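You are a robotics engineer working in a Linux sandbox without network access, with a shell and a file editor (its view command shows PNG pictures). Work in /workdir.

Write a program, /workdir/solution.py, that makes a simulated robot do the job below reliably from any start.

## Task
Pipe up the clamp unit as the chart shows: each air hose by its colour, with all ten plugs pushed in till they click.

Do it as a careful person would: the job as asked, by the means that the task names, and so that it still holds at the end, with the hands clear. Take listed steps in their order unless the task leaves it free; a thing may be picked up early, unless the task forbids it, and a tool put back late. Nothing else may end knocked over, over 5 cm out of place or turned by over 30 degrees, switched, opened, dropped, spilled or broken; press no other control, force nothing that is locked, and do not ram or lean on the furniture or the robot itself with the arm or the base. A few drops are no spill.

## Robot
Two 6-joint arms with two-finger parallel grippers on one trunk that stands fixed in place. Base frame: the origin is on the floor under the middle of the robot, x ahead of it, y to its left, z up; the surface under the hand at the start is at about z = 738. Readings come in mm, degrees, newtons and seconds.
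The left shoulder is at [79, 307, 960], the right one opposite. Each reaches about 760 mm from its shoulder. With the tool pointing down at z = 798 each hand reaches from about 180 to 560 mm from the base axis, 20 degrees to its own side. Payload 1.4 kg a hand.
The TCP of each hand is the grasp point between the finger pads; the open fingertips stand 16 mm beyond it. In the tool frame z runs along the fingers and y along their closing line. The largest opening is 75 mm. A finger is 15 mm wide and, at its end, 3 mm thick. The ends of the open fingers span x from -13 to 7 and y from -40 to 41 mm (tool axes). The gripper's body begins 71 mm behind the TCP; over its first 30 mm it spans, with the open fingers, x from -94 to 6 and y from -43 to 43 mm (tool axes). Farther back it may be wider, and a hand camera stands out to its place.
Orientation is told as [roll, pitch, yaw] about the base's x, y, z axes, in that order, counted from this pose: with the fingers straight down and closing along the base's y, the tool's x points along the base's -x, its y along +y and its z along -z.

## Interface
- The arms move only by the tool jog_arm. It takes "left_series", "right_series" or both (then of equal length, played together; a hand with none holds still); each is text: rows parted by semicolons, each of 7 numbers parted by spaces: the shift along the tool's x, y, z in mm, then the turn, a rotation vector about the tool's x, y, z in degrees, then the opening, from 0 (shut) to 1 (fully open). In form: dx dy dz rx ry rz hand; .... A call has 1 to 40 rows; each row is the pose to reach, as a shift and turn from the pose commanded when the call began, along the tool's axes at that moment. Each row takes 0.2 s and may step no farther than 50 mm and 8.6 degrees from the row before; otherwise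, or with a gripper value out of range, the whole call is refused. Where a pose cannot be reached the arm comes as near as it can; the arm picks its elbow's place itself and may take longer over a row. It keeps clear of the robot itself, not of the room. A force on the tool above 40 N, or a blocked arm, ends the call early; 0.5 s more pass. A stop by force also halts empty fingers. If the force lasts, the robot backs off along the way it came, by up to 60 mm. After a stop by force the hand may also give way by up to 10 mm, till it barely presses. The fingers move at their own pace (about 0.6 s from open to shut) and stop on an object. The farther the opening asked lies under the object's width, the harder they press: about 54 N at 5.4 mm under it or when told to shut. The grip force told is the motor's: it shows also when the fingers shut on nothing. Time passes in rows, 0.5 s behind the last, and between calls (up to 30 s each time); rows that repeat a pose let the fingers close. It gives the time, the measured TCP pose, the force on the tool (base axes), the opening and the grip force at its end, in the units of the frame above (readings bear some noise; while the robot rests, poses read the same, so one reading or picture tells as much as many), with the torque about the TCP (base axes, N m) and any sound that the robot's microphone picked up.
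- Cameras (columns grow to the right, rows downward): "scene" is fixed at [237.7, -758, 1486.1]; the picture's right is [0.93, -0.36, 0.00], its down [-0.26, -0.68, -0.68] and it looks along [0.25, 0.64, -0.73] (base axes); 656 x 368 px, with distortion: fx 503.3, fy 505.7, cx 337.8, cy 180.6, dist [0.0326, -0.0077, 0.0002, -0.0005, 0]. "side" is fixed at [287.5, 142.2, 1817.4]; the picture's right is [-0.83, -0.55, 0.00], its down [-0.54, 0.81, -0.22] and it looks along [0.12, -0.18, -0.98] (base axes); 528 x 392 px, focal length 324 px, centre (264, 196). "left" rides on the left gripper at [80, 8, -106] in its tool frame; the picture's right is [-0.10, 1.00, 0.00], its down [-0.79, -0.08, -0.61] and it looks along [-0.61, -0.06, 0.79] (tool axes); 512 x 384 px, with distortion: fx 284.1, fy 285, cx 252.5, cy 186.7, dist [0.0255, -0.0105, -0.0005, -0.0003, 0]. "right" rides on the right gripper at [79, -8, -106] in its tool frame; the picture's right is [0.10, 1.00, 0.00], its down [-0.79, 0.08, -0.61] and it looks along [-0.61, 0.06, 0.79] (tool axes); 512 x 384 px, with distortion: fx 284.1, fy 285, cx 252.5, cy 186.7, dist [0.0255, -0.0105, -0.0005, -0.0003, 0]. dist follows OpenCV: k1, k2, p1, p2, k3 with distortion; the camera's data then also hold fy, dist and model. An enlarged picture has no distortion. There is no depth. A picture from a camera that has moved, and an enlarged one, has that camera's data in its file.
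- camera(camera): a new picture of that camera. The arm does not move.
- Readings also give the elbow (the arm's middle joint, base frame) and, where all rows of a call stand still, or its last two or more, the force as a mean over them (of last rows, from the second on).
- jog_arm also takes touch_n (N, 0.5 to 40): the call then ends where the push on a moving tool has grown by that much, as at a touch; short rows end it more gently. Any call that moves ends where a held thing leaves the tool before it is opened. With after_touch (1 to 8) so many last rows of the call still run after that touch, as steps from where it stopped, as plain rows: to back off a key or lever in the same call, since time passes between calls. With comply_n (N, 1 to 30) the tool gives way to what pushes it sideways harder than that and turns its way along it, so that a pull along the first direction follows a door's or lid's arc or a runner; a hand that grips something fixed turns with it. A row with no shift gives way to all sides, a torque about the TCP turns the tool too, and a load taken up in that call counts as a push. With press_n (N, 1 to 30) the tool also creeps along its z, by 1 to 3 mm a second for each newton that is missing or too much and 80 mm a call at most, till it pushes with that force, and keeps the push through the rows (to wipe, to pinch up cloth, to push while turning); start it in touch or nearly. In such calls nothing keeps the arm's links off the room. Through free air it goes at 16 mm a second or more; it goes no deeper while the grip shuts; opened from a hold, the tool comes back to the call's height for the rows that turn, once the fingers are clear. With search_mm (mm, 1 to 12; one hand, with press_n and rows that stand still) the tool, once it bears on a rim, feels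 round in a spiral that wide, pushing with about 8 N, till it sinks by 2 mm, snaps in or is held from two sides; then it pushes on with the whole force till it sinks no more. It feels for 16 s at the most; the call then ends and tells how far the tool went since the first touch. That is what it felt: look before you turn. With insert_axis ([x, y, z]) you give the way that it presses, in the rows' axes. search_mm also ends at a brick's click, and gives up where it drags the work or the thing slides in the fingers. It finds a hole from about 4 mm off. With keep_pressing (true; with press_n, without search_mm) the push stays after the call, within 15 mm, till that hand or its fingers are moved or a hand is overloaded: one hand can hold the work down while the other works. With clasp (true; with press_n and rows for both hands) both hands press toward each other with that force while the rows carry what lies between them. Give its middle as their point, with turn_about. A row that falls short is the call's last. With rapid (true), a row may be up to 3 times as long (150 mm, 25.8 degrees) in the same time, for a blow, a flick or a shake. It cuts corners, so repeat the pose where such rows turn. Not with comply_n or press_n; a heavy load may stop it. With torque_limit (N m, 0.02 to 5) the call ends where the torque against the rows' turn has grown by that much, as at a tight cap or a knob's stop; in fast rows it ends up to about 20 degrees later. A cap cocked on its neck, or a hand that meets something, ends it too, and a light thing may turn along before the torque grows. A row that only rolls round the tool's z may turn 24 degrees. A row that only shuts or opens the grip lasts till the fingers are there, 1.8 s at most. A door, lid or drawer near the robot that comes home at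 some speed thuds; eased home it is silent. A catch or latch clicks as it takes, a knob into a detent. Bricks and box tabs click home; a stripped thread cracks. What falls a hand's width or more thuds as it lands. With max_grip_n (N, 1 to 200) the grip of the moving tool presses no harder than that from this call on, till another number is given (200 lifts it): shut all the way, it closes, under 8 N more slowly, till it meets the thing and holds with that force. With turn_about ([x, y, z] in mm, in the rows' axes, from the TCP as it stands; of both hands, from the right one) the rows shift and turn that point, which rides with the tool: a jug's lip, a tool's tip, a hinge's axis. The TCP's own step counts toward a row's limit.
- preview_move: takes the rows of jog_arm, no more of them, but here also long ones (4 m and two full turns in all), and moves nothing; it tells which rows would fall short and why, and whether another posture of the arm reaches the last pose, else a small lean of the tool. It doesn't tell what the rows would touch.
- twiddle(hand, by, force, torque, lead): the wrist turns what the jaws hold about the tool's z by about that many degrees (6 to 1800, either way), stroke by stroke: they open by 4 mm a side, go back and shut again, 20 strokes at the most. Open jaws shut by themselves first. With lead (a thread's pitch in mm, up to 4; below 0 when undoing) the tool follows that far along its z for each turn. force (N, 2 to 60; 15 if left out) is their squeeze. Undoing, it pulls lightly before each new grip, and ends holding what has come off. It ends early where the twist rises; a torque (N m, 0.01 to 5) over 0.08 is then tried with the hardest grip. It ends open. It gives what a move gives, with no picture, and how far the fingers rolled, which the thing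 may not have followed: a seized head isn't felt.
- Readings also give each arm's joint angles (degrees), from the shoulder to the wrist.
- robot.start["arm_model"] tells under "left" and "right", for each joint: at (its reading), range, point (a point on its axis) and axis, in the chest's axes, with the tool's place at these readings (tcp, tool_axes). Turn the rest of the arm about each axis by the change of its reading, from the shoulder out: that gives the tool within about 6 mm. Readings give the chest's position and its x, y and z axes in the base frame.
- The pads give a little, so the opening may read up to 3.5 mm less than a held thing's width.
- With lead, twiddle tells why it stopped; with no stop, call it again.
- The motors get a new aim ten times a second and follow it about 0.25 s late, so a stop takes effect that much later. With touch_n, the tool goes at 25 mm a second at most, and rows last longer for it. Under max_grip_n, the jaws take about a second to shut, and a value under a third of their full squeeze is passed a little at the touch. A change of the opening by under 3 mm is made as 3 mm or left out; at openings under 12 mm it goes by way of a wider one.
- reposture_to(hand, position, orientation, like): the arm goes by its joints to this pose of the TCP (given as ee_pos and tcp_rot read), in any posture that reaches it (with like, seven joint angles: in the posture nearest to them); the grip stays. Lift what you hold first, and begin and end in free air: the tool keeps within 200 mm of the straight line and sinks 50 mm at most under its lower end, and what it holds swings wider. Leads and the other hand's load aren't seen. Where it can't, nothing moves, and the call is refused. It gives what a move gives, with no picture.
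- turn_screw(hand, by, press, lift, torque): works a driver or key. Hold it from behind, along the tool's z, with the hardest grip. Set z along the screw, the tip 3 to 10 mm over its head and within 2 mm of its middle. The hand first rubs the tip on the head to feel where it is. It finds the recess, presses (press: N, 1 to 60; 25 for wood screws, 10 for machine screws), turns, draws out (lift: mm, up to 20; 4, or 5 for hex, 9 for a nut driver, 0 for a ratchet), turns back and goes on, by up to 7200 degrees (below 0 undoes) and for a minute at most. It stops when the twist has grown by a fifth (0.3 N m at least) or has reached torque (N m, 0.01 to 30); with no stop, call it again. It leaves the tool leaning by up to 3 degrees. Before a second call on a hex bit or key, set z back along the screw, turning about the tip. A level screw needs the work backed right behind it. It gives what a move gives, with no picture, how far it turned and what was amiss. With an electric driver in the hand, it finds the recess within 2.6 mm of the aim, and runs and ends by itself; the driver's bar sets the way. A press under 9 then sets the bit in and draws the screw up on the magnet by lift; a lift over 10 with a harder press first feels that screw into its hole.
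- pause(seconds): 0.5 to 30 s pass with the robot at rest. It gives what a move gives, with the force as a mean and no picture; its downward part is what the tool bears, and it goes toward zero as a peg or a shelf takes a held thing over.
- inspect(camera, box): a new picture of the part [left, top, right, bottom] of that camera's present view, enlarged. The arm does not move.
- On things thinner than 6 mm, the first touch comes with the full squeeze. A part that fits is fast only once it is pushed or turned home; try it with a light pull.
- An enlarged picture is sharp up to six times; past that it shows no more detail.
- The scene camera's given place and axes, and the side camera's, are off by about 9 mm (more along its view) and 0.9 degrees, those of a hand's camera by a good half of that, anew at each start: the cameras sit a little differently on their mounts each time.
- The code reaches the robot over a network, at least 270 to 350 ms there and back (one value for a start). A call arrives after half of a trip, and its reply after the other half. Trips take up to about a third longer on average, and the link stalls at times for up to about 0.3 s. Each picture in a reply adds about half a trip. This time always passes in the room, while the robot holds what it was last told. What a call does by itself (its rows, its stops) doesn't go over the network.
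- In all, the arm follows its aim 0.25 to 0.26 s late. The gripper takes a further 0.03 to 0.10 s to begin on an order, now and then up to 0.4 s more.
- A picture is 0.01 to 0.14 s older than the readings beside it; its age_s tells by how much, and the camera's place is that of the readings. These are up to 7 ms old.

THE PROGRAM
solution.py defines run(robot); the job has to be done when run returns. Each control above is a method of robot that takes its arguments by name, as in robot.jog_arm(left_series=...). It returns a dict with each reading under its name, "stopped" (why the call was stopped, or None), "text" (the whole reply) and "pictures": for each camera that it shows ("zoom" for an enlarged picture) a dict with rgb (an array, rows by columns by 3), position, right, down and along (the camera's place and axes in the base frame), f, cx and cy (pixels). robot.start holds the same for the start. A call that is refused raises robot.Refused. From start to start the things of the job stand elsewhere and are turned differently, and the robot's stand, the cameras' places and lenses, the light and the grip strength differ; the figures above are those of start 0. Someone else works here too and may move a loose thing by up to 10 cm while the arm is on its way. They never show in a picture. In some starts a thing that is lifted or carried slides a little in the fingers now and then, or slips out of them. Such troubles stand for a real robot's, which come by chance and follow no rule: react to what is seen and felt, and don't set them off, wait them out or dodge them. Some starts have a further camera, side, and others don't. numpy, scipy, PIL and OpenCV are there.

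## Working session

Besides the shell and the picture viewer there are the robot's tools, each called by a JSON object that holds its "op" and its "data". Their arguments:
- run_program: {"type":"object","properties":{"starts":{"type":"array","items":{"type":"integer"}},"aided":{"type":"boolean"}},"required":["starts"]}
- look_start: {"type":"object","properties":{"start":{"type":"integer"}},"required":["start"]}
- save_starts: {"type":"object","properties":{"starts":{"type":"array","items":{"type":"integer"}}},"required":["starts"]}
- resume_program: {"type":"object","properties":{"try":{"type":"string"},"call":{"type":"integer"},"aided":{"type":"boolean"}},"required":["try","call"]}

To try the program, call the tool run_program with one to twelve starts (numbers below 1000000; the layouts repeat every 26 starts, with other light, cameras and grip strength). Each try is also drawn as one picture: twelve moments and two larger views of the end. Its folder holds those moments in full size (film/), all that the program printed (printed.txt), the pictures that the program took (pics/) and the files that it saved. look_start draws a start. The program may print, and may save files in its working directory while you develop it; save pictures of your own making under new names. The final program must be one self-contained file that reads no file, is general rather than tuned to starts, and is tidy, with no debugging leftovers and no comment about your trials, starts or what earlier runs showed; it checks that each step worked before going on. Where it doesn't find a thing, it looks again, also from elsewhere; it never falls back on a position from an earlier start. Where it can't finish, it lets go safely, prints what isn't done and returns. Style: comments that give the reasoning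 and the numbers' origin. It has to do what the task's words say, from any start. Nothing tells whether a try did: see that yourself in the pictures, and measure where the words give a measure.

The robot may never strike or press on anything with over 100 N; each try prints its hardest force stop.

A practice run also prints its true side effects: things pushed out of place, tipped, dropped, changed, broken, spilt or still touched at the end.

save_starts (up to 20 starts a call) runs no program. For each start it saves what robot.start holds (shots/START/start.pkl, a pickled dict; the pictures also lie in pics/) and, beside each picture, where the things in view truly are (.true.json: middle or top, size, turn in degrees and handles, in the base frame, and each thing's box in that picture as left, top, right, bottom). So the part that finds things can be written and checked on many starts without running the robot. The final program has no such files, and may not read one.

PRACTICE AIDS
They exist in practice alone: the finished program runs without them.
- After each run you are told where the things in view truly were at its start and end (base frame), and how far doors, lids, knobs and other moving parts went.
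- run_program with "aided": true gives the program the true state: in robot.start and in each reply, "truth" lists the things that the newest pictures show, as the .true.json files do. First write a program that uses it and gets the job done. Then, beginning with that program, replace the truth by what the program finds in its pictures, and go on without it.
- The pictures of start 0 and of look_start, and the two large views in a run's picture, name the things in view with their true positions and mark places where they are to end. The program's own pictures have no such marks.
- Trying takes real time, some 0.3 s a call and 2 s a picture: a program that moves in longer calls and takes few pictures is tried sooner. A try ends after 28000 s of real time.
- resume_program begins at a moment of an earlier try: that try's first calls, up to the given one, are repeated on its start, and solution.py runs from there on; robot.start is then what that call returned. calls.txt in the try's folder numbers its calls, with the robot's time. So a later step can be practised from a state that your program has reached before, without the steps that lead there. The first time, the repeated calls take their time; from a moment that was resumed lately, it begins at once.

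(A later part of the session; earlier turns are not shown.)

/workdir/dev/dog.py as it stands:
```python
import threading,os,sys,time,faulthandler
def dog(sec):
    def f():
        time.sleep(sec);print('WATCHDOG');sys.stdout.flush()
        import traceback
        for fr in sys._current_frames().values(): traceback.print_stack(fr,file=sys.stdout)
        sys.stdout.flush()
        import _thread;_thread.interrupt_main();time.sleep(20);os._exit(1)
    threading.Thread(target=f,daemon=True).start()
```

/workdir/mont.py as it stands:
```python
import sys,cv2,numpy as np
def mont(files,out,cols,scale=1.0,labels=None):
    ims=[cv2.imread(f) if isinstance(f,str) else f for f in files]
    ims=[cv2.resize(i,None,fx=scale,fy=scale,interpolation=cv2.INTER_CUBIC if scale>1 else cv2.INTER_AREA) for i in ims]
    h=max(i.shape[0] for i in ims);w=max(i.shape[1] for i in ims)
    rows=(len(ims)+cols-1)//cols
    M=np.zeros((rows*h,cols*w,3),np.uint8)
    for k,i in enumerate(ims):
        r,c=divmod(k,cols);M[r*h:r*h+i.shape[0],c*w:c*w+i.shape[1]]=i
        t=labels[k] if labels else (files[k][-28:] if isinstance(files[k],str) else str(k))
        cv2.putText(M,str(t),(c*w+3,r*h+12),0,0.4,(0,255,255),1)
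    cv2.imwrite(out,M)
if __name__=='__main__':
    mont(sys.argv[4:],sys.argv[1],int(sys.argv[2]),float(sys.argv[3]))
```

```bash
cd /workdir; cat src/f_world.py src/g_plan.py
```

```text
# ---------------------------------------------------------------------------
# What stands in the way, and paths round it.
# ---------------------------------------------------------------------------
# Boxes in the unit's frame, as lowest and highest corner.
FIXTURES = np.array([
    [[-95, -405, -300], [700, 1500, 0]],            # the tables
    [[-50, -295, 0], [118, 295, PLATE_TOP]],
    [[-40, -146, 0], [20, 146, BLOCK_TOP]],         # manifold and its coils
    [[54, -58, 0], [108, 58, BLOCK_TOP]],           # regulator
    [[42, 118, 0], [95, 280, BLOCK_TOP]],           # clamp cylinder
    [[42, -280, 0], [95, -118, BLOCK_TOP]],         # feed cylinder
    [[-900, -1200, -300], [700, -590, 110]],        # the lathe to the right: bed
    [[300, -1200, -300], [900, -490, 420]],         # and headstock
    [[55, 475, 0], [300, 900, 55]],                 # parts on the table to the left
    [[300, 560, 0], [700, 1100, 300]],              # and their chart
], float)
CHART_FOOT, CHART_NORMAL, CHART_HALF_WIDTH, CHART_HEIGHT = 345.0, unit([-0.83, 0, 0.56]), 225.0, 265.0
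DECK = np.array([[-300, -427, 795], [150, 427, 855]], float)     # the robot's own, in the base frame
DECK_GAP = 12.0                                     # the robot refuses to come nearer to itself


def hand_balls(opening):
    """Balls (x, y, z, radius) that fill the hand, in the tool frame; from pictures of it."""
    balls = [(-44, 0, -115, 30), (-74, 0, -104, 17), (-82, 0, -80, 12), (-6, 0, -80, 12),
             (15, 0, -120, 8), (45, 0, -120, 8)]
    for side in (-1, 1):
        balls += [(x, side * (opening / 2 + y), z, r) for x, y, z, r in (
            (-5, 1, 11, 4), (-3, 2, -6, 7), (-20, 2, -9, 7), (-4, 6, -32, 10), (-42, 6, -36, 10))]
        balls += [(x, side * 31, z, 12) for x, z in ((-6, -62), (-44, -62), (-82, -68), (-6, -82), (-82, -82))]
    return np.array(balls, float)


def box_distance(points, boxes):
    outside = np.maximum(boxes[..., 0, :] - points, points - boxes[..., 1, :])
    return norm(np.maximum(outside, 0)) + np.minimum(outside.max(-1), 0)


def ball_distance(points, balls):
    """From each point to the nearest of the balls."""
    if len(balls) == 0:
        return np.full(points.shape[:-1], 1e3)
    flat, centres = points.reshape(-1, 3).astype(np.float32), balls[:, :3].astype(np.float32)
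    squares = (flat ** 2).sum(1)[:, None] - 2 * flat @ centres.T + (centres ** 2).sum(1)
    return (np.sqrt(np.maximum(squares, 0)) - balls[:, 3].astype(np.float32)).min(1).reshape(points.shape[:-1])


def as_balls(points, radius):
    points = np.reshape(points, (-1, 3))
    return np.c_[points, np.full(len(points), radius)]


def arm_balls(arm, q, opening):
    """Centres (base frame) and radii of balls that fill the arm from the elbow on."""
    p, R, points, axes = forward(arm.sign, q)
    elbow, wrist, knuckle = (points[..., i, :] for i in (2, 3, 4))
    camera = arm.model.camera_place - 13 * arm.model.camera_axes[:, 2]
    hand = np.vstack([hand_balls(opening), [*camera, 17]])
    links = [(knuckle, 36), (knuckle - 58 * arm.sign * axes[..., 4, :], 40), (wrist, 48), (elbow, 55)]
    links += [(wrist + k * (elbow - wrist), 45) for k in (0.25, 0.5, 0.75)]
    centres = np.concatenate([p[..., None, :] + hand[:, :3] @ np.swapaxes(R, -1, -2),
                              np.stack([centre for centre, _ in links], -2)], -2)
    return centres, np.r_[hand[:, 3], [radius for _, radius in links]]


def self_clearance(arm, q, opening=30.0):
    """How far a commanded posture is from those that the robot refuses, in mm; 3 mm count as a degree."""
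    centres, radii = arm_balls(arm, q, opening)
    post = np.hypot(centres[..., 0] - BASE_AXIS[0], abs(centres[..., 1]) + BASE_AXIS[1]) - 52
    post = np.maximum(post, centres[..., 2] - 1010)
    body = (np.minimum(box_distance(centres, DECK), post) - radii).min(-1) - DECK_GAP
    return np.minimum(body, 3 * np.minimum(q - JOINT_LOW, JOINT_HIGH - q).min(-1))


def fixture_distance(points):
    chart = np.maximum((points - [CHART_FOOT, 0, 0]) @ CHART_NORMAL,
                       np.maximum(abs(points[..., 1]) - CHART_HALF_WIDTH, points[..., 2] - CHART_HEIGHT))
    boxes = box_distance(points.astype(np.float32)[..., None, :], FIXTURES.astype(np.float32)).min(-1)
    return np.minimum(boxes, chart)


class Obstacles:
    """The surroundings of one arm. Hard things must be kept clear of; soft ones (hoses) should be."""

    def __init__(self, arm, other, hard=(), soft=()):
        self.arm = arm
        centres, radii = arm_balls(other, other.q, FULL_OPENING)
        upper_arm = np.linspace(*forward(other.sign, other.q)[2][1:3], 4)
        self.hard = np.vstack([as_balls([port_top(name) - 9 * UP for name in PORTS], 11),
                               as_balls(KNOB - 14 * UP, 18),
                               np.c_[arm.model.to_unit(centres), radii + 30][radii > 8],
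                               as_balls(arm.model.to_unit(np.vstack([upper_arm, centres[radii < 5]])), 60), *hard])
        self.soft = np.vstack([np.zeros((0, 4)), *soft])

    def ball_gaps(self, q, opening, load=None):
        """For each posture and each ball of the arm: the gaps to hard and to soft things.

        load holds further balls in the tool frame."""
        model = self.arm.model
        centres, radii = arm_balls(self.arm, q + model.joint_error(q), opening)
        centres = model.to_unit(centres)
        if load is not None:
            p, R = model.tool(q)
            centres = np.concatenate([centres, p[..., None, :] + load[:, :3] @ np.swapaxes(R, -1, -2)], -2)
            radii = np.r_[radii, load[:, 3]]
        hard = np.minimum(fixture_distance(centres), ball_distance(centres, self.hard)) - radii
        return hard, ball_distance(centres, self.soft) - radii

    def gaps(self, q, opening, load=None):
        return [gap.min(-1) for gap in self.ball_gaps(q, opening, load)]

    def unease(self, q, opening):
        """A cost for working in each posture: from tight room and joints near their stops."""
        cost = np.full(len(q), np.inf)
        valid = in_range(q, 2.5)
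        q = q[valid]
        hard, soft = self.ball_gaps(q, opening)
        own = self_clearance(self.arm, q, opening)
        stops = np.minimum(q - JOINT_LOW - [0, 0, 22, 0, 0, 0], JOINT_HIGH - q)    # the elbow is straight at 14
        cost[valid] = ((np.maximum(0, 10 - hard) ** 2).sum(1) / 8 + 1e3 * np.maximum(0, 0.5 - hard.min(1))
                       + np.clip(3 - soft, 0, 12).sum(1) + (np.maximum(0, 12 - stops) ** 2).sum(1) / 5
                       + np.maximum(0, 25 - own) ** 2 / 20 + 1e3 * np.maximum(0, 5 - own))
        return cost

    def path(self, start, goal, opening, load=None, extra_cost=None):
        """Joint waypoints from start to goal, the straight way bent at two places as needed."""
        arm, rng = self.arm, np.random.default_rng(0)
        ends = np.array([start, goal])
        end_hard, end_soft = self.gaps(ends, opening, load)
        end_self = self_clearance(arm, ends, opening)
        p, R = arm.model.tool(np.linspace(start, goal, 4))
        blend = np.stack([np.interp(np.linspace(0, 3, 25), range(4), row) for row in np.eye(4)], 1)

        def judge(bends):
            corners = np.concatenate([np.broadcast_to(start, (len(bends), 1, 6)), bends,
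                                      np.broadcast_to(goal, (len(bends), 1, 6))], 1)
            q = blend @ corners
            hard, soft = self.gaps(q, opening, load)
            own = self_clearance(arm, q, opening)
            places, axes = arm.model.tool(q)
            steps = norm(np.diff(places, axis=1)) + 1.5 * abs(np.diff(q, axis=1)).max(-1)
            # Friction takes the hand up to 20 mm off its path, so that much room is wanted.
            crowding = (np.maximum(0, 28 - hard) ** 2 / 25 + np.maximum(0, 22 - soft) ** 2 / 60
                        + np.maximum(0, 18 - own) ** 2 / 20)
            if extra_cost is not None:
                crowding = crowding + extra_cost(places, axes)
            cost = (steps * (1 + (crowding[:, 1:] + crowding[:, :-1]) / 2)).sum(1)
            breach = (np.maximum(0, min(8, end_hard.min() - 1) - hard.min(1))
                      + np.maximum(0, min(4, end_self.min() - 1) - own.min(1)))
            return cost + 1e4 * (breach > 0) + 1e3 * breach, breach, cost / steps.sum(1).clip(1)

        straight = np.linspace(start, goal, 4)[1:3]
        _, breach, excess = judge(straight[None])
        if breach[0] == 0 and excess[0] < 1.2:
            return [goal]
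        seeds = [straight] + [arm.model.joints(p[pair] + lift * UP, R[pair])
                              for lift in (0, 40, 90, 150) for pair in ([1, 2], [0, 3], [0, 2], [1, 3])]
        bends = np.array([seed for seed in seeds if np.isfinite(seed).all()])
        for scatter in (14, 10, 7, 5, 3):
            best = bends[np.argsort(judge(bends)[0])[:5]]
            noise = rng.normal(size=(9, *best.shape)) * 0.6 + rng.normal(size=(9, len(best), 1, 6)) * 0.8
            bends = np.concatenate([best, *(best + scatter * noise * [0.6, 0.7, 0.9, 1.3, 1.3, 1.3])])
        cost, breach, _ = judge(bends)
        if breach[cost.argmin()] > 0:
            raise Trouble("no free way for the %s arm" % arm.side)
        return [*bends[cost.argmin()], goal]


def in_range(q, margin):
    return np.all((q > JOINT_LOW + margin) & (q < JOINT_HIGH - margin), -1)


def viewpoints(obstacles, target, distances):
    """Free postures with the target in the part of the picture above the fingers, and their sight lines."""
    model = obstacles.arm.model
    roll, pitch, yaw, distance = grid(range(-45, 46, 15), range(-60, 46, 15), range(-180, 180, 20), distances)
    R = Rotation.from_euler("xyz", np.c_[roll, pitch, yaw], degrees=True).as_matrix() @ TOOL_DOWN
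    sight = R @ model.camera_axes @ unit([0, -0.35, 1])
    q = model.joints(target - distance[:, None] * sight - R @ model.camera_place, R)
    keep = in_range(q, 5) & (sight[:, 2] < -0.3)
    q, sight = q[keep], sight[keep]
    hard, soft = obstacles.gaps(q, 10.0)
    keep = (hard > 30) & (soft > 15) & (self_clearance(obstacles.arm, q) > 14)
    return q[keep], sight[keep]


def count_marks(arm, q):
    """How many of the unit's marks the hand camera would see well from each posture."""
    marks = np.array([centre for centre, _ in LABELS] + [port_top(name) for name in PORTS])
    p, R = arm.model.camera(q)
    sight = unit(marks - p[:, None])
    local = sight @ R
    right, down = np.moveaxis(local[..., :2] / np.maximum(local[..., 2:], 0.01), -1, 0)
    clear_of_hand = down < np.minimum(0.3, 1.3 * abs(right) - 0.25)
    return np.sum((abs(right) < 0.78) & (down > -0.55) & clear_of_hand & (sight[..., 2] < -0.55), 1)


def hose_curve(a, b):
    """Points along the hose between two plugs: a Bezier curve of the hose's length."""
    t = np.linspace(0, 1, 41)[:, None]
    handle = np.linspace(10, 300, 30)[:, None, None]
    curves = (a.at(HOSE_END) * (1 + 2 * t) * (1 - t) ** 2 + b.at(HOSE_END) * (3 - 2 * t) * t ** 2
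              + 3 * handle * t * (1 - t) * (a.axis * (1 - t) + b.axis * t))
    curves[..., 2] = np.maximum(curves[..., 2], HOSE_RADIUS)
    return curves[abs(norm(np.diff(curves, axis=1)).sum(1) - HOSE_LENGTH).argmin()]


def plug_balls(plug):
    return np.c_[plug.at(np.array([-21, -6, 1, 8, 20])), [4, 9, 9, 9, 5]]


def seated_plug(colour, port):
    return Plug(colour, port_top(port) - COLLAR * UP, np.eye(3))


# ---------------------------------------------------------------------------
# Ways to take a plug and to set it into a port.
# ---------------------------------------------------------------------------
SLANTS = (50, 54, 58, 62)       # between fingers and plug; at 58 the camera sees the plug square on
OPENING = 32.0                  # 7 mm to spare on each side of a plug
IMPOSSIBLE = 900.0              # a cost


def ideal_hold(colour, slant):
    """A plug in the tool frame: across the fingers' ends, its nipple on the camera's side."""
    angle = np.radians(slant)
    return Plug(colour, GRIP_POINT, frame_round([-np.sin(angle), 0, -np.cos(angle)], -UP))


def tool_for(held, p, axis, towards):
    """The tool pose that puts the held plug at p with this axis, the hand lying in the given direction."""
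    R = frame_round(axis, towards) @ frame_round(held.axis, -UP).T
    return p - R @ held.p, R


def heading(degrees):
    return apply(about(2, np.radians(degrees)), [1.0, 0, 0])


def way_out(R):
    """The direction in which open fingers leave a plug: back and up, but not sideways."""
    return unit(UP - R[..., 2, 1:2] * R[..., 1] - R[..., 2])


class Grasp:
    """The best way for one arm to take a loose plug."""

    def __init__(self, obstacles, plug, slant_costs, near=None):
        self.arm, self.plug, self.cost = obstacles.arm, plug, np.inf
        roll = np.arange(0, 360, 5.0)
        sides = heading(roll) @ plug.R.T
        for slant, slant_cost in zip(SLANTS, slant_costs):
            p, R = tool_for(ideal_hold(plug.colour, slant), plug.p, plug.axis, sides)
            q, above = self.arm.model.joints(p, R), self.arm.model.joints(p + 40 * way_out(R), R)
            cost = (obstacles.unease(q, OPENING) + 0.5 * obstacles.unease(above, OPENING) + slant_cost
                    + 10 * (1 - sides[:, 2]) + 3 * np.sin(np.radians(6 * roll)) ** 2)      # on flats or corners
            if near is not None:
                cost += 0.3 * np.nan_to_num(abs(q - near).max(1))
            k = cost.argmin()
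            if cost[k] < self.cost:
                self.cost, self.slant, self.side, self.q, self.above = cost[k], slant, sides[k], q[k], above[k]


def push_lead(arm, q, held, force):
    """How far the command has to lead the joints for the held plug to be pushed with this force."""
    return levers(arm.sign, q, held.at(COLLAR)) @ (arm.model.axes @ force) / 1000 / STIFFNESS


def best_side(obstacles, held, port, likes=None):
    """From which side the hand best sets this plug into the port, and at what cost."""
    arm = obstacles.arm
    sides = heading(np.arange(0, 360, 4.0))
    p, R = tool_for(held, seated_plug(held.colour, port).p, UP, sides)
    q = arm.model.joints(p, R)
    cost = obstacles.unease(q, OPENING) + 0.3 * obstacles.unease(arm.model.joints(p + 50 * UP, R), OPENING)
    valid = np.isfinite(cost)
    # To push, the command lies far beyond the hand; the robot has to accept that pose too.
    for force in (25, 40):
        room = self_clearance(arm, q[valid] + push_lead(arm, q[valid], held, -force * UP))
        cost[valid] += np.maximum(0, 10 - room)
    cost[valid] += 0.1 * abs(q[valid, 4] - 90)
    if likes is not None:
        cost += (angle_between(sides, likes) / 30) ** 2
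    return sides[cost.argmin()], cost.min()
```

```bash
cd /workdir; cat src/h_job.py; cat dev/harness.py; cat build.py; cat dev/sol_full.py | tail -30
```

```text
# ---------------------------------------------------------------------------
# The job.
# ---------------------------------------------------------------------------
PARKED = np.array([-12.0, -25, 112, 65, 90, 0])     # folded up over the arm's own corner of the deck
INNER_HOSES = {"black": (), "red": ("black",), "yellow": ("black",),
               "blue": ("black", "red"), "green": ("black", "yellow")}


class Job:
    def __init__(self, robot):
        self.robot, self.sounds = robot, []
        self.arms = [Arm(robot, side, self.sounds) for side in ("left", "right")]
        self.watchers = []                          # the fixed cameras, once posed in the unit's frame
        self.loose = {colour: [] for colour in CHART}
        self.seated = set()

    # ----- Moving about -----

    def ends(self, colour):
        return [seated_plug(colour, port) for port in CHART[colour] if port in self.seated] + self.loose[colour]

    def obstacles(self, arm, target=None):
        """All that the arm should keep clear of, but for the plug that it is after."""
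        hard, soft = [], []
        for colour in CHART:
            ends = self.ends(colour)
            for plug in ends:
                if plug is not target:
                    (soft if plug in self.loose[colour] else hard).append(plug_balls(plug))
            if len(ends) == 2:
                curve = hose_curve(*ends)
                if target in ends:
                    curve = curve[norm(curve - target.p) > 60]
                soft.append(as_balls(curve, HOSE_RADIUS + 1))
        return Obstacles(arm, self.arms[arm is self.arms[0]], hard, soft)

    def go(self, arm, q, load=None, extra_cost=None, pace=1.0):
        path = self.obstacles(arm).path(arm.q, q, max(arm.opening, arm.width), load, extra_cost)
        if not arm.move(path, pace):
            raise Trouble("the %s arm was stopped on its way" % arm.side)

    def park(self, arm):
        if abs(arm.q - PARKED).max() > 5:
            self.go(arm, PARKED)

    # ----- Finding the unit -----

    def pose_watchers(self):
        """Pose the fixed cameras on the unit's marks. The first also tells the arms roughly where the unit is."""
        for name in ("scene", "side"):
            if name not in self.robot.start["pictures"]:
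                continue
            camera = Camera(self.robot, name)
            whole = camera.photo()
            posed = find_unit(whole, Calibration.MIDDLE[2])
            if posed is None:
                continue
            if not self.watchers:
                for arm in self.arms:
                    arm.model.place_unit(whole, posed)
            camera.p, camera.R = posed.p, posed.R
            posed = (sight_marks(camera.photo(np.array([30, 0, BLOCK_TOP]), 380), 5) or [posed])[0]
            camera.p, camera.R = posed.p, posed.R
            self.watchers.append(camera)

    def search_unit(self, arm):
        """Look for the unit from high up: first where it is thought to be, then all over the table."""
        model = arm.model
        places = [np.array([30, -60 * arm.sign, BLOCK_TOP]), np.array([30, -170 * arm.sign, BLOCK_TOP])]
        places += [model.to_unit(model.MIDDLE + [x, -arm.sign * y, 0]) for y in (0, 250, -200) for x in (50, -70)]
        for place in places:
            q, sight = viewpoints(self.obstacles(arm), place, (340, 400, 460))
            if len(q) == 0:
                continue
            self.go(arm, q[(angle_between(sight, -UP) + 0.2 * abs(q - arm.q).max(1)
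                            - 4 * count_marks(arm, q)).argmin()])
            view = arm.photo()
            in_base = view.moved(model.origin + model.axes @ view.p, model.axes @ view.R)
            posed = find_unit(in_base, model.MIDDLE[2])
            sighting = posed and sight_marks(posed, 4)
            if sighting:
                for each in self.arms:
                    if each is arm or not (self.watchers or each.model.sightings):
                        each.model.place_unit(in_base, posed)
                model.add(arm.q, *sighting)
                return True
        return False

    def calibrate(self, arm):
        """View the unit from postures as unlike as can be, which tells the joints' errors apart."""
        if not self.search_unit(arm):
            return
        obstacles = self.obstacles(arm)
        options = np.vstack([viewpoints(obstacles, np.array([20, y, BLOCK_TOP]), (240, 310))[0] for y in (-100, 0, 100)])
        options = options[(obstacles.gaps(options, 10.0)[0] > 50) & (count_marks(arm, options) >= 9)]
        chosen = [arm.q]
        for _ in range(min(8, len(options))):
            apart = norm((options[:, None] - chosen) * [1.5, 1.5, 1.5, 1, 1, 0.6]).min(1)
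            chosen.append(options[apart.argmax()])
        del chosen[0]
        while chosen:
            self.go(arm, chosen.pop(int(np.argmin(abs(np.array(chosen) - arm.q).max(1)))))
            sighting = sight_marks(arm.photo(), 20)
            if sighting:
                arm.model.add(arm.q, *sighting)

    def prepare(self):
        for arm in self.arms:
            arm.opening = 0                         # shut fingers hide least of the picture
            self.park(arm)
        self.pose_watchers()
        for arm in sorted(self.arms, key=lambda arm: arm.sign * arm.model.origin[1]):
            self.calibrate(arm)
            self.park(arm)
        self.workers = [arm for arm in self.arms if len(arm.model.sightings) >= 4]

    # ----- Finding the plugs -----

    def missing(self, colours):
        return [colour for colour in colours if len(self.ends(colour)) < 2]

    def note(self, plug):
        """Keep the best fits of this colour, one for each place."""
        if any(norm(plug.p - seated_plug(plug.colour, port).p) < 16 for port in self.seated):
            return
        kept = []
        for each in sorted(self.loose[plug.colour] + [plug], key=lambda each: -each.score):
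            if all(norm(each.p - better.p) > 40 for better in kept):
                kept.append(each)
        self.loose[plug.colour] = kept[:2 - len(self.seated & set(CHART[plug.colour]))]

    def scan(self, eye, colours, place, span):
        """Spot plugs round this place, and measure each in an enlarged picture of its own."""
        wide = eye.photo(place, span)
        for colour in colours:
            for rough in spot_plugs(wide, colour, 5)[:3]:
                known = [plug.p for plug in self.ends(colour) if plug.score > 0.72 or plug not in self.loose[colour]]
                if rough.score < 0.5 or any(norm(np.cross(p - wide.p, unit(rough.p - wide.p))) < 14 for p in known):
                    continue
                view = eye.photo(rough.p, 80)
                for guess in spot_plugs(view, colour, 2)[:1]:
                    plug = fine_fit(view, guess, resting)
                    if plug.score > 0.45:
                        self.note(plug)

    def survey(self, colours, hint=None):
        """Find the loose plugs of these colours anew: with the fixed cameras, then with the hands'."""
        def unsure():
            return [colour for colour in colours
                    if self.missing([colour]) or any(plug.score < 0.6 for plug in self.loose[colour])]

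        for colour in colours:
            self.loose[colour] = []
        places = np.array([(190, -170, 10), (190, 170, 10), (190, 0, 10), (120, 330, 10), (120, -330, 10), (0, 0, 10)], float)
        if hint is not None:
            places = np.vstack([hint, places[np.argsort(norm(places - hint))]])
        for place, watcher in itertools.product(places[:5], self.watchers):
            if unsure():
                self.scan(watcher, unsure(), place, 300)
        used = [np.zeros(3)]
        for place in [*places, *places[:3]]:
            if not self.missing(colours):
                break
            for arm in sorted(self.workers, key=lambda arm: norm(arm.model.to_unit(BASE_AXIS * [1, arm.sign, 1]) - place)):
                self.park(self.arms[arm is self.arms[0]])
                q, sight = viewpoints(self.obstacles(arm), place, (300, 380))
                if len(q):
                    eyes = arm.model.camera(q)[0]
                    repeat = np.maximum(0, 200 - norm(eyes[:, None] - used).min(1))
                    k = (abs(angle_between(sight, -UP) - 30) + 0.2 * abs(q - arm.q).max(1) + 0.4 * repeat).argmin()
                    used.append(eyes[k])
                    arm.opening = 0
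                    self.go(arm, q[k])
                    self.scan(arm, unsure(), place, 330)
                    break

    # ----- Taking a plug -----

    def grasps(self, plug, port):
        """Each arm's best grasp of this plug, counting in how well it can then reach the port."""
        for arm in self.workers:
            obstacles = self.obstacles(arm, plug)
            slant_costs = [best_side(obstacles, ideal_hold(plug.colour, slant), port)[1] + abs(slant - 58) / 2
                           for slant in SLANTS]
            grasp = Grasp(obstacles, plug, slant_costs)
            grasp.port, grasp.slant_costs = port, slant_costs
            yield grasp

    def choose(self):
        """The cheapest next step. A begun hose is finished first, and inner hoses come before outer ones."""
        options = []
        for colour, (back, front) in CHART.items():
            for plug in self.loose[colour]:
                for port in {back, front} - self.seated:
                    if self.seated & {back, front}:
                        extra = 0
                    else:
                        extra = 300 + 100 * (port == back)
                        extra += 100 * sum(not set(CHART[inner]) <= self.seated for inner in INNER_HOSES[colour])
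                        extra += 30 * (plug.axis[1] * PORTS[front][1] < 0)
                    options += [(grasp.cost + extra, grasp) for grasp in self.grasps(plug, port)
                                if grasp.cost < IMPOSSIBLE]
        if not options:
            raise Trouble("no plug can be reached")
        return min(options, key=lambda option: option[0])[1]

    def look_closely(self, arm, plug):
        view = arm.photo(plug.p, 75)
        found = refit(view, plug, resting)
        if found.score < 0.7:
            found = max([found] + [fine_fit(view, guess, resting) for guess in spot_plugs(view, plug.colour, 2)],
                        key=lambda fit: fit.score)
        if found.score < 0.45:
            raise Trouble("the %s plug is no longer where it was" % plug.colour)
        plug.p, plug.R, plug.score = found.p, found.R, found.score

    def take(self, grasp):
        """Grasp a plug and lift it. Gives its pose in the tool frame."""
        arm, plug = grasp.arm, grasp.plug
        self.park(self.arms[arm is self.arms[0]])
        arm.opening = OPENING
        for _ in range(3):
            self.go(arm, grasp.above)
            self.look_closely(arm, plug)
            slant_costs = grasp.slant_costs
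            grasp = Grasp(self.obstacles(arm, plug), plug, slant_costs, arm.q)
            grasp.slant_costs = slant_costs
            if grasp.cost > IMPOSSIBLE:
                raise Trouble("the %s plug cannot be taken as it lies" % plug.colour)
            if abs(grasp.above - arm.q).max() < 12 and norm(arm.model.tool(grasp.above)[0] - arm.pose()[0]) < 12:
                break
        ideal = ideal_hold(plug.colour, grasp.slant)
        aim = grasp.q
        for _ in range(3):
            arm.settle(aim, share=0.7)
            self.look_closely(arm, plug)
            miss = plug.into(*arm.pose()).p - GRIP_POINT
            if np.all(abs(miss) < [1.5, 3.5, 1.5]):
                break
            aim = arm.model.joints(*tool_for(ideal, plug.p, plug.axis, grasp.side))
            if norm(miss) > 12 or not in_range(aim, 1) or abs(aim - arm.q).max() > 20:
                arm.move([grasp.above], 0.5)
                raise Trouble("the %s plug moved away under the hand" % plug.colour)
        arm.grip(0)
        self.loose[plug.colour].remove(plug)
        held = self.check_hold(arm, ideal)[0]
        p, R = arm.pose()
        lifted = arm.model.joints(p + 45 * UP, R)
        arm.move([lifted if in_range(lifted, 1) else grasp.above], 0.3)
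        return self.check_hold(arm, held)[0]

    def check_hold(self, arm, held, ahead=0.0):
        """Measure the plug in the fingers. The picture also shows that many mm ahead of its tip."""
        def prior(p, axis):
            return np.concatenate([(p - held.p) / [4, 2, 4], (axis - held.axis) / [0.2, 0.04, 0.2]], -1)

        if not 12 < arm.width < 19:
            raise Trouble("the fingers do not hold the %s plug: they are %.1f mm apart" % (held.colour, arm.width))
        view = arm.photo(held.out_of(*arm.pose()).at(-4 - ahead / 2), 48 + ahead)
        held = refit(view.moved(arm.model.camera_place, arm.model.camera_axes), held, prior)
        if held.score < 0.45:
            raise Trouble("the %s plug is not seen in the fingers" % held.colour)
        return held, view

    # ----- Setting it in -----

    def carry(self, arm, held, port):
        """Bring the held plug over the port. Gives the side on which the hand lies."""
        obstacles = self.obstacles(arm)
        far_end = next(name for name in CHART[held.colour] if name != port)
        p, R = arm.pose()
        plug = held.out_of(p, R)
        untwisted = turn(unit(np.cross(plug.axis, UP)) * angle_between(plug.axis, UP)) @ -R[:, 2] * [1, 1, 0]
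        side, cost = best_side(obstacles, held, port, untwisted if far_end in self.seated else None)
        if cost > IMPOSSIBLE:
            raise Trouble("the %s plug cannot be set in as it is held" % held.colour)
        goal = seated_plug(held.colour, port).p
        over = arm.model.joints(*tool_for(held, goal + 45 * UP, UP, side))

        def strain(places, axes):
            """Keeps a begun hose slack, and any hose pointing up rather than down."""
            ends, directions = places + axes @ held.at(HOSE_END + 30), axes @ held.axis
            taut = norm(ends - seated_plug(held.colour, far_end).at(HOSE_END + 30)) - 180
            return 30 * np.minimum(0, directions[..., 2]) ** 2 + (far_end in self.seated) * np.maximum(0, taut) ** 2 / 50

        if far_end not in self.seated:
            # The hose arches the way its plug leans, which sets the free end down behind its own port.
            outward = heading(np.interp(PORTS[far_end][1], (-235, -135, 135, 235), (-50, -40, 40, 50)))
            for height, lean in ((130, 35), (130, 25), (100, 20), (100, 10)):
                leaning = turn(lean * np.cross(UP, outward))
                q = arm.model.joints(*tool_for(held, goal + height * UP + 40 * outward, leaning @ UP, leaning @ side))
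                if obstacles.unease(q[None], OPENING)[0] < IMPOSSIBLE:
                    self.go(arm, q, plug_balls(held), strain, 0.5)
                    break
        self.go(arm, over, plug_balls(held), strain, 0.4)
        return side

    def sight_port(self, arm, held, port):
        """Measure plug and port in one picture. Gives the hold and the port's top as this posture has it."""
        gap = held.out_of(*arm.pose()).at(TIP)[2] - PORT_TOP
        held, view = self.check_hold(arm, held, max(gap + 10, 0))
        mouth, found = find_port(view, port_top(port))
        return held, mouth if found > 0.4 else port_top(port)

    def enter(self, arm, held, port, side):
        """Set the nipple into the port by eye."""
        def posture(height):
            q = arm.model.joints(*tool_for(held, mouth + shift * side + (height - TIP) * UP, UP, side))
            if not in_range(q, 0.5) or abs(q - arm.q).max() > 30:
                raise Trouble("the %s plug has turned too far in the fingers" % held.colour)
            return q

        held, mouth = self.check_hold(arm, held)[0], port_top(port)
        for shift in (0, 0, 1.5, -1.5, 3, -3):      # along the line of sight, which the camera judges worst
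            for _ in range(4):
                arm.settle(posture(6))
                held, mouth = self.sight_port(arm, held, port)
                if norm((held.out_of(*arm.pose()).at(TIP) - mouth - shift * side)[:2]) < 1.2:
                    break
            arm.settle(posture(-10), 1.5, share=0.8, free=False)
            held, mouth = self.sight_port(arm, held, port)
            miss = held.out_of(*arm.pose()).at(TIP) - mouth
            if miss[2] < -2.5 and norm(miss[:2]) < 4:
                return held
        raise Trouble("the %s plug did not find port %s" % (held.colour, port))

    def push(self, arm, held, port):
        """Push straight down, ever harder, until the plug snaps in."""
        rest = arm.q.copy()
        self.sounds.clear()
        for force in (8, 14, 19, 24, 28, 32, 36, 40, 44):
            aim = arm.q + push_lead(arm, arm.q, held, -force * UP) - arm.sag
            if self_clearance(arm, aim) < -10:
                break
            shake = arm.tremor(arm.q)
            arm.play(arm.spaced([aim], 0.7) + [aim + k * shake for k in (1, 1, -1, -1, 0)], rapid=True)
            if any("snap" in sound for sound in self.sounds):
                self.seated.add(port)
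                break
        self.sight_port(arm, held, port)
        for share in (0.5, 0.2, 0.05):
            arm.play(arm.spaced([arm.q + push_lead(arm, arm.q, held, -share * force * UP) - arm.sag], 0.7))
        if port not in self.seated:
            raise Trouble("the %s plug did not click in port %s" % (held.colour, port))

    def let_go(self, arm):
        arm.grip(OPENING)
        p, R = arm.pose()
        for way in (-R[:, 2] + 0.3 * UP, way_out(R), UP):
            q = arm.model.joints(p + 45 * unit(way), R)
            if in_range(q, 1) and self_clearance(arm, q) > 5:
                arm.move([q], 0.4)
                break

    def step(self):
        grasp = self.choose()
        arm, colour, port = grasp.arm, grasp.plug.colour, grasp.port
        print("%s hose to %s, %s arm" % (colour, port, arm.side))
        try:
            held = self.take(grasp)
            side = self.carry(arm, held, port)
            self.push(arm, self.enter(arm, held, port, side), port)
        except Trouble as trouble:
            print(trouble)
        self.let_go(arm)
        self.survey([colour])

    def work(self):
        self.prepare()
        self.survey(list(CHART))
        for _ in range(14):
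            if len(self.seated) == len(PORTS):
                break
            self.step()


def run(robot):
    Job(robot).work()
"""Wraps the robot: logs calls, pictures and truth for offline work."""
import pickle,time,traceback,sys,numpy as np,copy,cv2
import core
from core import *
from dog import dog
np.set_printoptions(precision=1,suppress=True,linewidth=200)
PH=[];CALLS=[];STATE={'t':0,'n':0,'truth':None,'tag':'','job':None}
LOG=open('trace.txt','w',buffering=1)
def log(*a):print('%3d %5.0f'%(STATE['n'],STATE['t']),*a,file=LOG)
def both(*a):print(*a);log('##',*a)
core.print=both
class Wrap:
    def __init__(s,r):s.r=r;s.start=r.start;s.Refused=r.Refused
    def __getattr__(s,n):
        f=getattr(s.r,n)
        def g(**k):
            STATE['n']+=1
            try:o=f(**k)
            except s.r.Refused as e:both('  !REFUSED',n,str(e)[:200]);raise
            STATE['t']=o.get('time_s',STATE['t'])
            if o.get('pictures'):STATE['truth']=o.get('truth')
            x={a:b for a,b in o.items() if (a in('stopped','heard') or 'out of reach' in a) and b}
            if x:(log if x=={'heard':'snap'} else both)('  !call %d %s'%(STATE['n'],n),str(x)[:260])
            return o
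        return g
def caller():
    f=sys._getframe(2);n=[]
    while f and len(n)<3:
        if f.f_code.co_filename.endswith('core.py') and f.f_code.co_name!='photo':n.append(f.f_code.co_name)
        f=f.f_back
    return '<'.join(n)
def hook(obj,name):
    def deco(g):
        f=getattr(obj,name)
        setattr(obj,name,lambda *a,**k:g(f,*a,**k))
    return deco
@hook(core.Camera,'photo')
def _(f,cam,*a,**k):
    v=f(cam,*a,**k);d=dict(view=v.moved(v.p,v.R),side=cam.name,truth=STATE['truth'],call=STATE['n'],t=STATE['t'],tag=STATE['tag'] or caller(),fits=[])
    for arm in STATE['job'].arms:
        if arm.side==cam.name:d.update(q=arm.q.copy(),cmd=arm.command.copy(),tool=arm.pose(),x=arm.model.x.copy(),width=arm.width,force=arm.force)
    PH.append(d);return v
@hook(core.Job,'__init__')
def _(f,job,*a):STATE['job']=job;f(job,*a)
@hook(core,'fine_fit')
def _(f,view,plug,*a,**k):
    o=f(view,plug,*a,**k);PH[-1]['fits'].append(('plug',view.p,view.R,o.p.copy(),o.R.copy(),o.score,o.colour));return o
@hook(core,'find_port')
def _(f,view,e,*a):
    o=f(view,e,*a);PH[-1]['fits'].append(('port',view.p,view.R,o[0],np.eye(3),o[1],''));STATE['found']=o[1];return o
def tilt(p):return 'p%s tilt %.0f az %.0f s%.2f'%(p.p,angle_between(p.axis,UP),np.degrees(np.arctan2(-p.axis[1],-p.axis[0])),p.score)
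@hook(core.Job,'check_hold')
def _(f,job,arm,*a):
    o=f(job,arm,*a);h=o[0];log('   hold #%d'%(len(PH)-1),h.p-GRIP_POINT,'slant %.1f y %.1f s%.2f w%.1f'%(np.degrees(np.arctan2(-h.axis[0],-h.axis[2])),np.degrees(h.axis[1]),h.score,arm.width));return o
@hook(core.Job,'sight_port')
def _(f,job,arm,held,port,*a):
    o=f(job,arm,held,port,*a);h,m=o[:2];p,R=arm.pose();w=h.out_of(p,R);B=frame_round(UP,R[:,2])
    log('   port',(m-port_top(port))@B,'f%.2f TIP'%STATE['found'],(w.at(TIP)-m)@B,'lean',np.degrees(w.axis@B)[:2],'F',arm.force@arm.model.axes@B);return o
@hook(core.Job,'look_closely')
def _(f,job,arm,plug,*a):
    o=f(job,arm,plug,*a);log('   look #%d'%(len(PH)-1),tilt(plug),'in tool',plug.into(*arm.pose()).p-GRIP_POINT);return o
@hook(core.Arm,'play')
def _(f,arm,c,*a,**k):
    o=f(arm,c,*a,**k);CALLS.append(dict(n=STATE['n'],side=arm.side,cmd=np.array(c),q=arm.q.copy(),F=arm.force,tag=caller()))
    if CALLS[-1]['tag'].startswith('push'):log('   push lead',arm.command-arm.q,'q',arm.q,'F',arm.force,'p',arm.pose()[0])
    return o
@hook(core.Arm,'settle')
def _(f,arm,q,*a,**k):
    o=f(arm,q,*a,**k);log('   settle err',arm.pose()[0]-arm.model.tool(q)[0],np.round(arm.q-q,2).tolist());return o
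@hook(core.Arm,'move')
def _(f,arm,w,*a,**k):
    o=f(arm,w,*a,**k);log('   move',caller(),len(w),arm.side[0],arm.q.round(),arm.pose()[0].round(),'err',arm.pose()[0]-arm.model.tool(w[-1])[0]);return o
@hook(core.Job,'survey')
def _(f,job,cs,*a,**k):
    f(job,cs,*a,**k)
    for c in cs:log(' survey',c,[tilt(p) for p in job.loose[c]])
@hook(core.Job,'choose')
def _(f,job,*a):
    snap(job,'choose');STATE.setdefault('jobs',[]).append(freeze(job));g=f(job,*a);log(' choose cost %.0f slant %d'%(g.cost,g.slant),g.q.round());return g
@hook(core.Job,'carry')
def _(f,job,*a):
    o=f(job,*a);snap(job,'carried');return o
def snap(job,tag):
    if job.watchers and STATE.get('film',1):STATE['tag']='film '+tag;job.watchers[0].photo(np.array([110,0,60.]),480);STATE['tag']=''
def freeze(job):
    d={k:copy.deepcopy(v) for k,v in job.__dict__.items() if k not in('robot','arms','watchers','workers')}
    d['n']=STATE['n'];d['armstate']=[(a.side,a.q.copy(),a in getattr(job,'workers',[])) for a in job.arms];return d
def guard(robot,f,sec):
    dog(sec);t0=time.process_time();t1=time.time();keep={}
    try:f(Wrap(robot),keep)
    except BaseException:both(traceback.format_exc()[-700:])
    job=STATE['job']
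    for a in job.arms:
        keep[a.side]=a.model;a.model.sightings=[(s[0],None,*s[2:4]) for s in a.model.sightings]
    keep['jobs']=STATE.get('jobs',[])+[freeze(job)];keep['calls']=CALLS
    for p in PH:p['view'].rgb=None
    pickle.dump((PH,keep),open('log.pkl','wb'))
    both('seated %d sim %.0f cpu %.0f real %.0f pics %d'%(len(job.seated),STATE['t'],time.process_time()-t0,time.time()-t1,len(PH)))
import glob
open('/workdir/dev/core.py','w').write(''.join(open(f).read() for f in sorted(glob.glob('/workdir/src/?_*.py'))).rstrip()+'\n')
import sys;sys.path.insert(0,'/workdir/dev')
import harness,core
def run(robot):harness.guard(robot,lambda r,k:core.run(r),1200)
```

```bash
cd /workdir; cat dev/util.py; cat dev/dog.py; ls dev runs
```

```text
from core import *
import pickle,sys,json,glob,time
sys.path.insert(0,'/workdir')
from mont import mont
np.set_printoptions(precision=1,suppress=True,linewidth=200)
def asview(c):
    K=np.array([[c['f'],0,c['cx']-.5],[0,c.get('fy',c['f']),c['cy']-.5],[0,0,1]]);K2=K.copy();K2[1,1]=c['f']
    rgb=cv2.undistort(c['rgb'],K,np.array(c['dist'],float),None,K2) if 'dist' in c else c['rgb']
    return View(rgb,c['f'],K[:2,2],np.array(c['position'],float),np.c_[c['right'],c['down'],c['along']])
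def bgr(v):return v.rgb[:,:,::-1].copy()
def line(im,v,a,b,col=(0,255,255),s=1):
    P=np.linspace(a,b,20);P=P[((P-v.p)@v.R[:,2])>30]
    if len(P)>1:cv2.polylines(im,[np.round(((v.project(P)+.5)*s-.5)*8).astype(np.int32)],False,col,1,cv2.LINE_AA,3)
def box(im,v,lo,hi,col=(0,255,255),s=1):
    C=np.array(list(itertools.product(*zip(lo,hi))),float)
    for a,b in itertools.combinations(C,2):
        if (a!=b).sum()==1:line(im,v,a,b,col,s)
def load(run):return pickle.load(open(glob.glob(f'/workdir/runs/{run}/log.pkl')[0],'rb'))
def runs(pat):return [p.split('/')[-1] for p in sorted(glob.glob('/workdir/runs/'+pat))]
def reposed(ph,keep):return ph['view'].moved(*keep[ph['side']].camera(ph['q']))
def draw(im,v,p,R,edges=None,col=(255,0,255),s=1):
    P=np.transpose((edges or plug_edges)((v.p-p)@R),(1,0,2))[0]
    for u in v.project(p+P@R.T):cv2.circle(im,tuple(np.round(((u+.5)*s-.5)*8).astype(int).tolist()),8,col,-1,cv2.LINE_AA,3)
def crop(im,v,p,half=32,out=200):
    u=v.project(p);h=half*v.f/norm(p-v.p);k=out/2/h
    return cv2.warpAffine(im,np.array([[k,0,out/2-k*u[0]],[0,k,out/2-k*u[1]]]),(out,out),flags=cv2.INTER_LINEAR)
def label(im,t):
    for i,l in enumerate(t.split('\n')):
        cv2.putText(im,l,(2,11+12*i),0,.38,(0,0,0),2,cv2.LINE_AA);cv2.putText(im,l,(2,11+12*i),0,.38,(255,255,255),1,cv2.LINE_AA)
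    return im
def sheet(ims,cols,f='/workdir/v/a.png'):
    ims=list(ims);ims+=[ims[0]*0]*(-len(ims)%cols)
    cv2.imwrite(f,np.vstack([np.hstack(ims[i:i+cols]) for i in range(0,len(ims),cols)]))
def plot(series,xr,yr,size=(300,220),title=''):
    im=np.full((size[1],size[0],3),255,np.uint8)
    T=lambda x,y:np.round(np.c_[(np.asarray(x)-xr[0])/(xr[1]-xr[0])*size[0],(yr[1]-np.asarray(y))/(yr[1]-yr[0])*size[1]]).astype(np.int32)
    for r,ax in((xr,0),(yr,1)):
        st=10**np.floor(np.log10((r[1]-r[0])/2))
        for g in np.arange(np.ceil(r[0]/st),r[1]/st)*st:cv2.polylines(im,[T(*([[g,g],yr] if ax==0 else [xr,[g,g]]))],False,(120,)*3 if abs(g)<1e-9 else (220,)*3)
    for x,y,c,l in series:
        if l:cv2.polylines(im,[T(x,y)],False,c,1,cv2.LINE_AA)
        else:[cv2.circle(im,tuple(u.tolist()),2,c,-1) for u in T(x,y)]
    cv2.rectangle(im,(0,0),size,(0,0,0));cv2.putText(im,title,(3,12),0,.4,(0,0,0));return im
class Fake:
    def __init__(s,side,model,q=PARKED):s.side=side;s.sign=1 if side=='right' else -1;s.model=model;s.q=q;s.opening=s.width=32
def thaw(K,i):
    job=Job.__new__(Job);d=K['jobs'][i];job.__dict__.update(d)
    job.arms=[Fake(s,K[s],q) for s,q,w in d['armstate']];job.workers=[a for a,x in zip(job.arms,d['armstate']) if x[2]];return job
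def pic(run,ph):
    v=ph['view'];v.tints={};v.rgb=cv2.imread(glob.glob(f"/workdir/runs/{run}/pics/{ph['call']:03d}_zoom.png")[0])[:,:,::-1].copy();return v
def shown(run,PH,i,s=1,fits=True):
    ph=PH[i];v=pic(run,ph);im=cv2.resize(bgr(v),None,fx=s,fy=s,interpolation=cv2.INTER_AREA if s<1 else cv2.INTER_CUBIC);t='%s #%d c%d %s'%(run[9:],i,ph['call'],ph['tag'][:22])
    for kind,vp,vR,p,R,sc,c in ph['fits']:
        if fits:draw(im,v.moved(vp,vR),p,R,port_edges if kind=='port' else None,s=s)
        t+='\n%s %.2f'%(c or kind,sc)
    return label(im,t)
import threading,os,sys,time,faulthandler
def dog(sec):
    def f():
        time.sleep(sec);print('WATCHDOG');sys.stdout.flush()
        import traceback
        for fr in sys._current_frames().values(): traceback.print_stack(fr,file=sys.stdout)
        sys.stdout.flush()
        import _thread;_thread.interrupt_main();time.sleep(20);os._exit(1)
    threading.Thread(target=f,daemon=True).start()
dev:
V.pkl
__pycache__
armfit.py
armfit2.py
armfit3.py
ba0.py
ba1.pkl
ba1.py
ba2.pkl
ba2.py
boards.pkl
cal.pkl
core.py
dog.py
harness.py
kin.py
pl_far.pkl
pl_near.pkl
rig.py
show.py
sol_full.py
t_board.py
t_boards.py
t_cal.py
t_em.py
t_em2.py
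t_plug.py
t_room.py
t_self.py
t_self2.py
t_shape.py
t_top.py
util.py

runs:
003_start0
004_start0
005_start0
006_start0
007_start0
008_start0
008_start4
009_start0
010_start0
011_start0
012_start0
013_start0
014_start0
015_start0
016_start0
017_start28
017_start33
017_start36
017_start39
017_start40
017_start43
017_start47
017_start50
019_start0
019_start12
019_start3
020_start17
020_start4
021_start17
```

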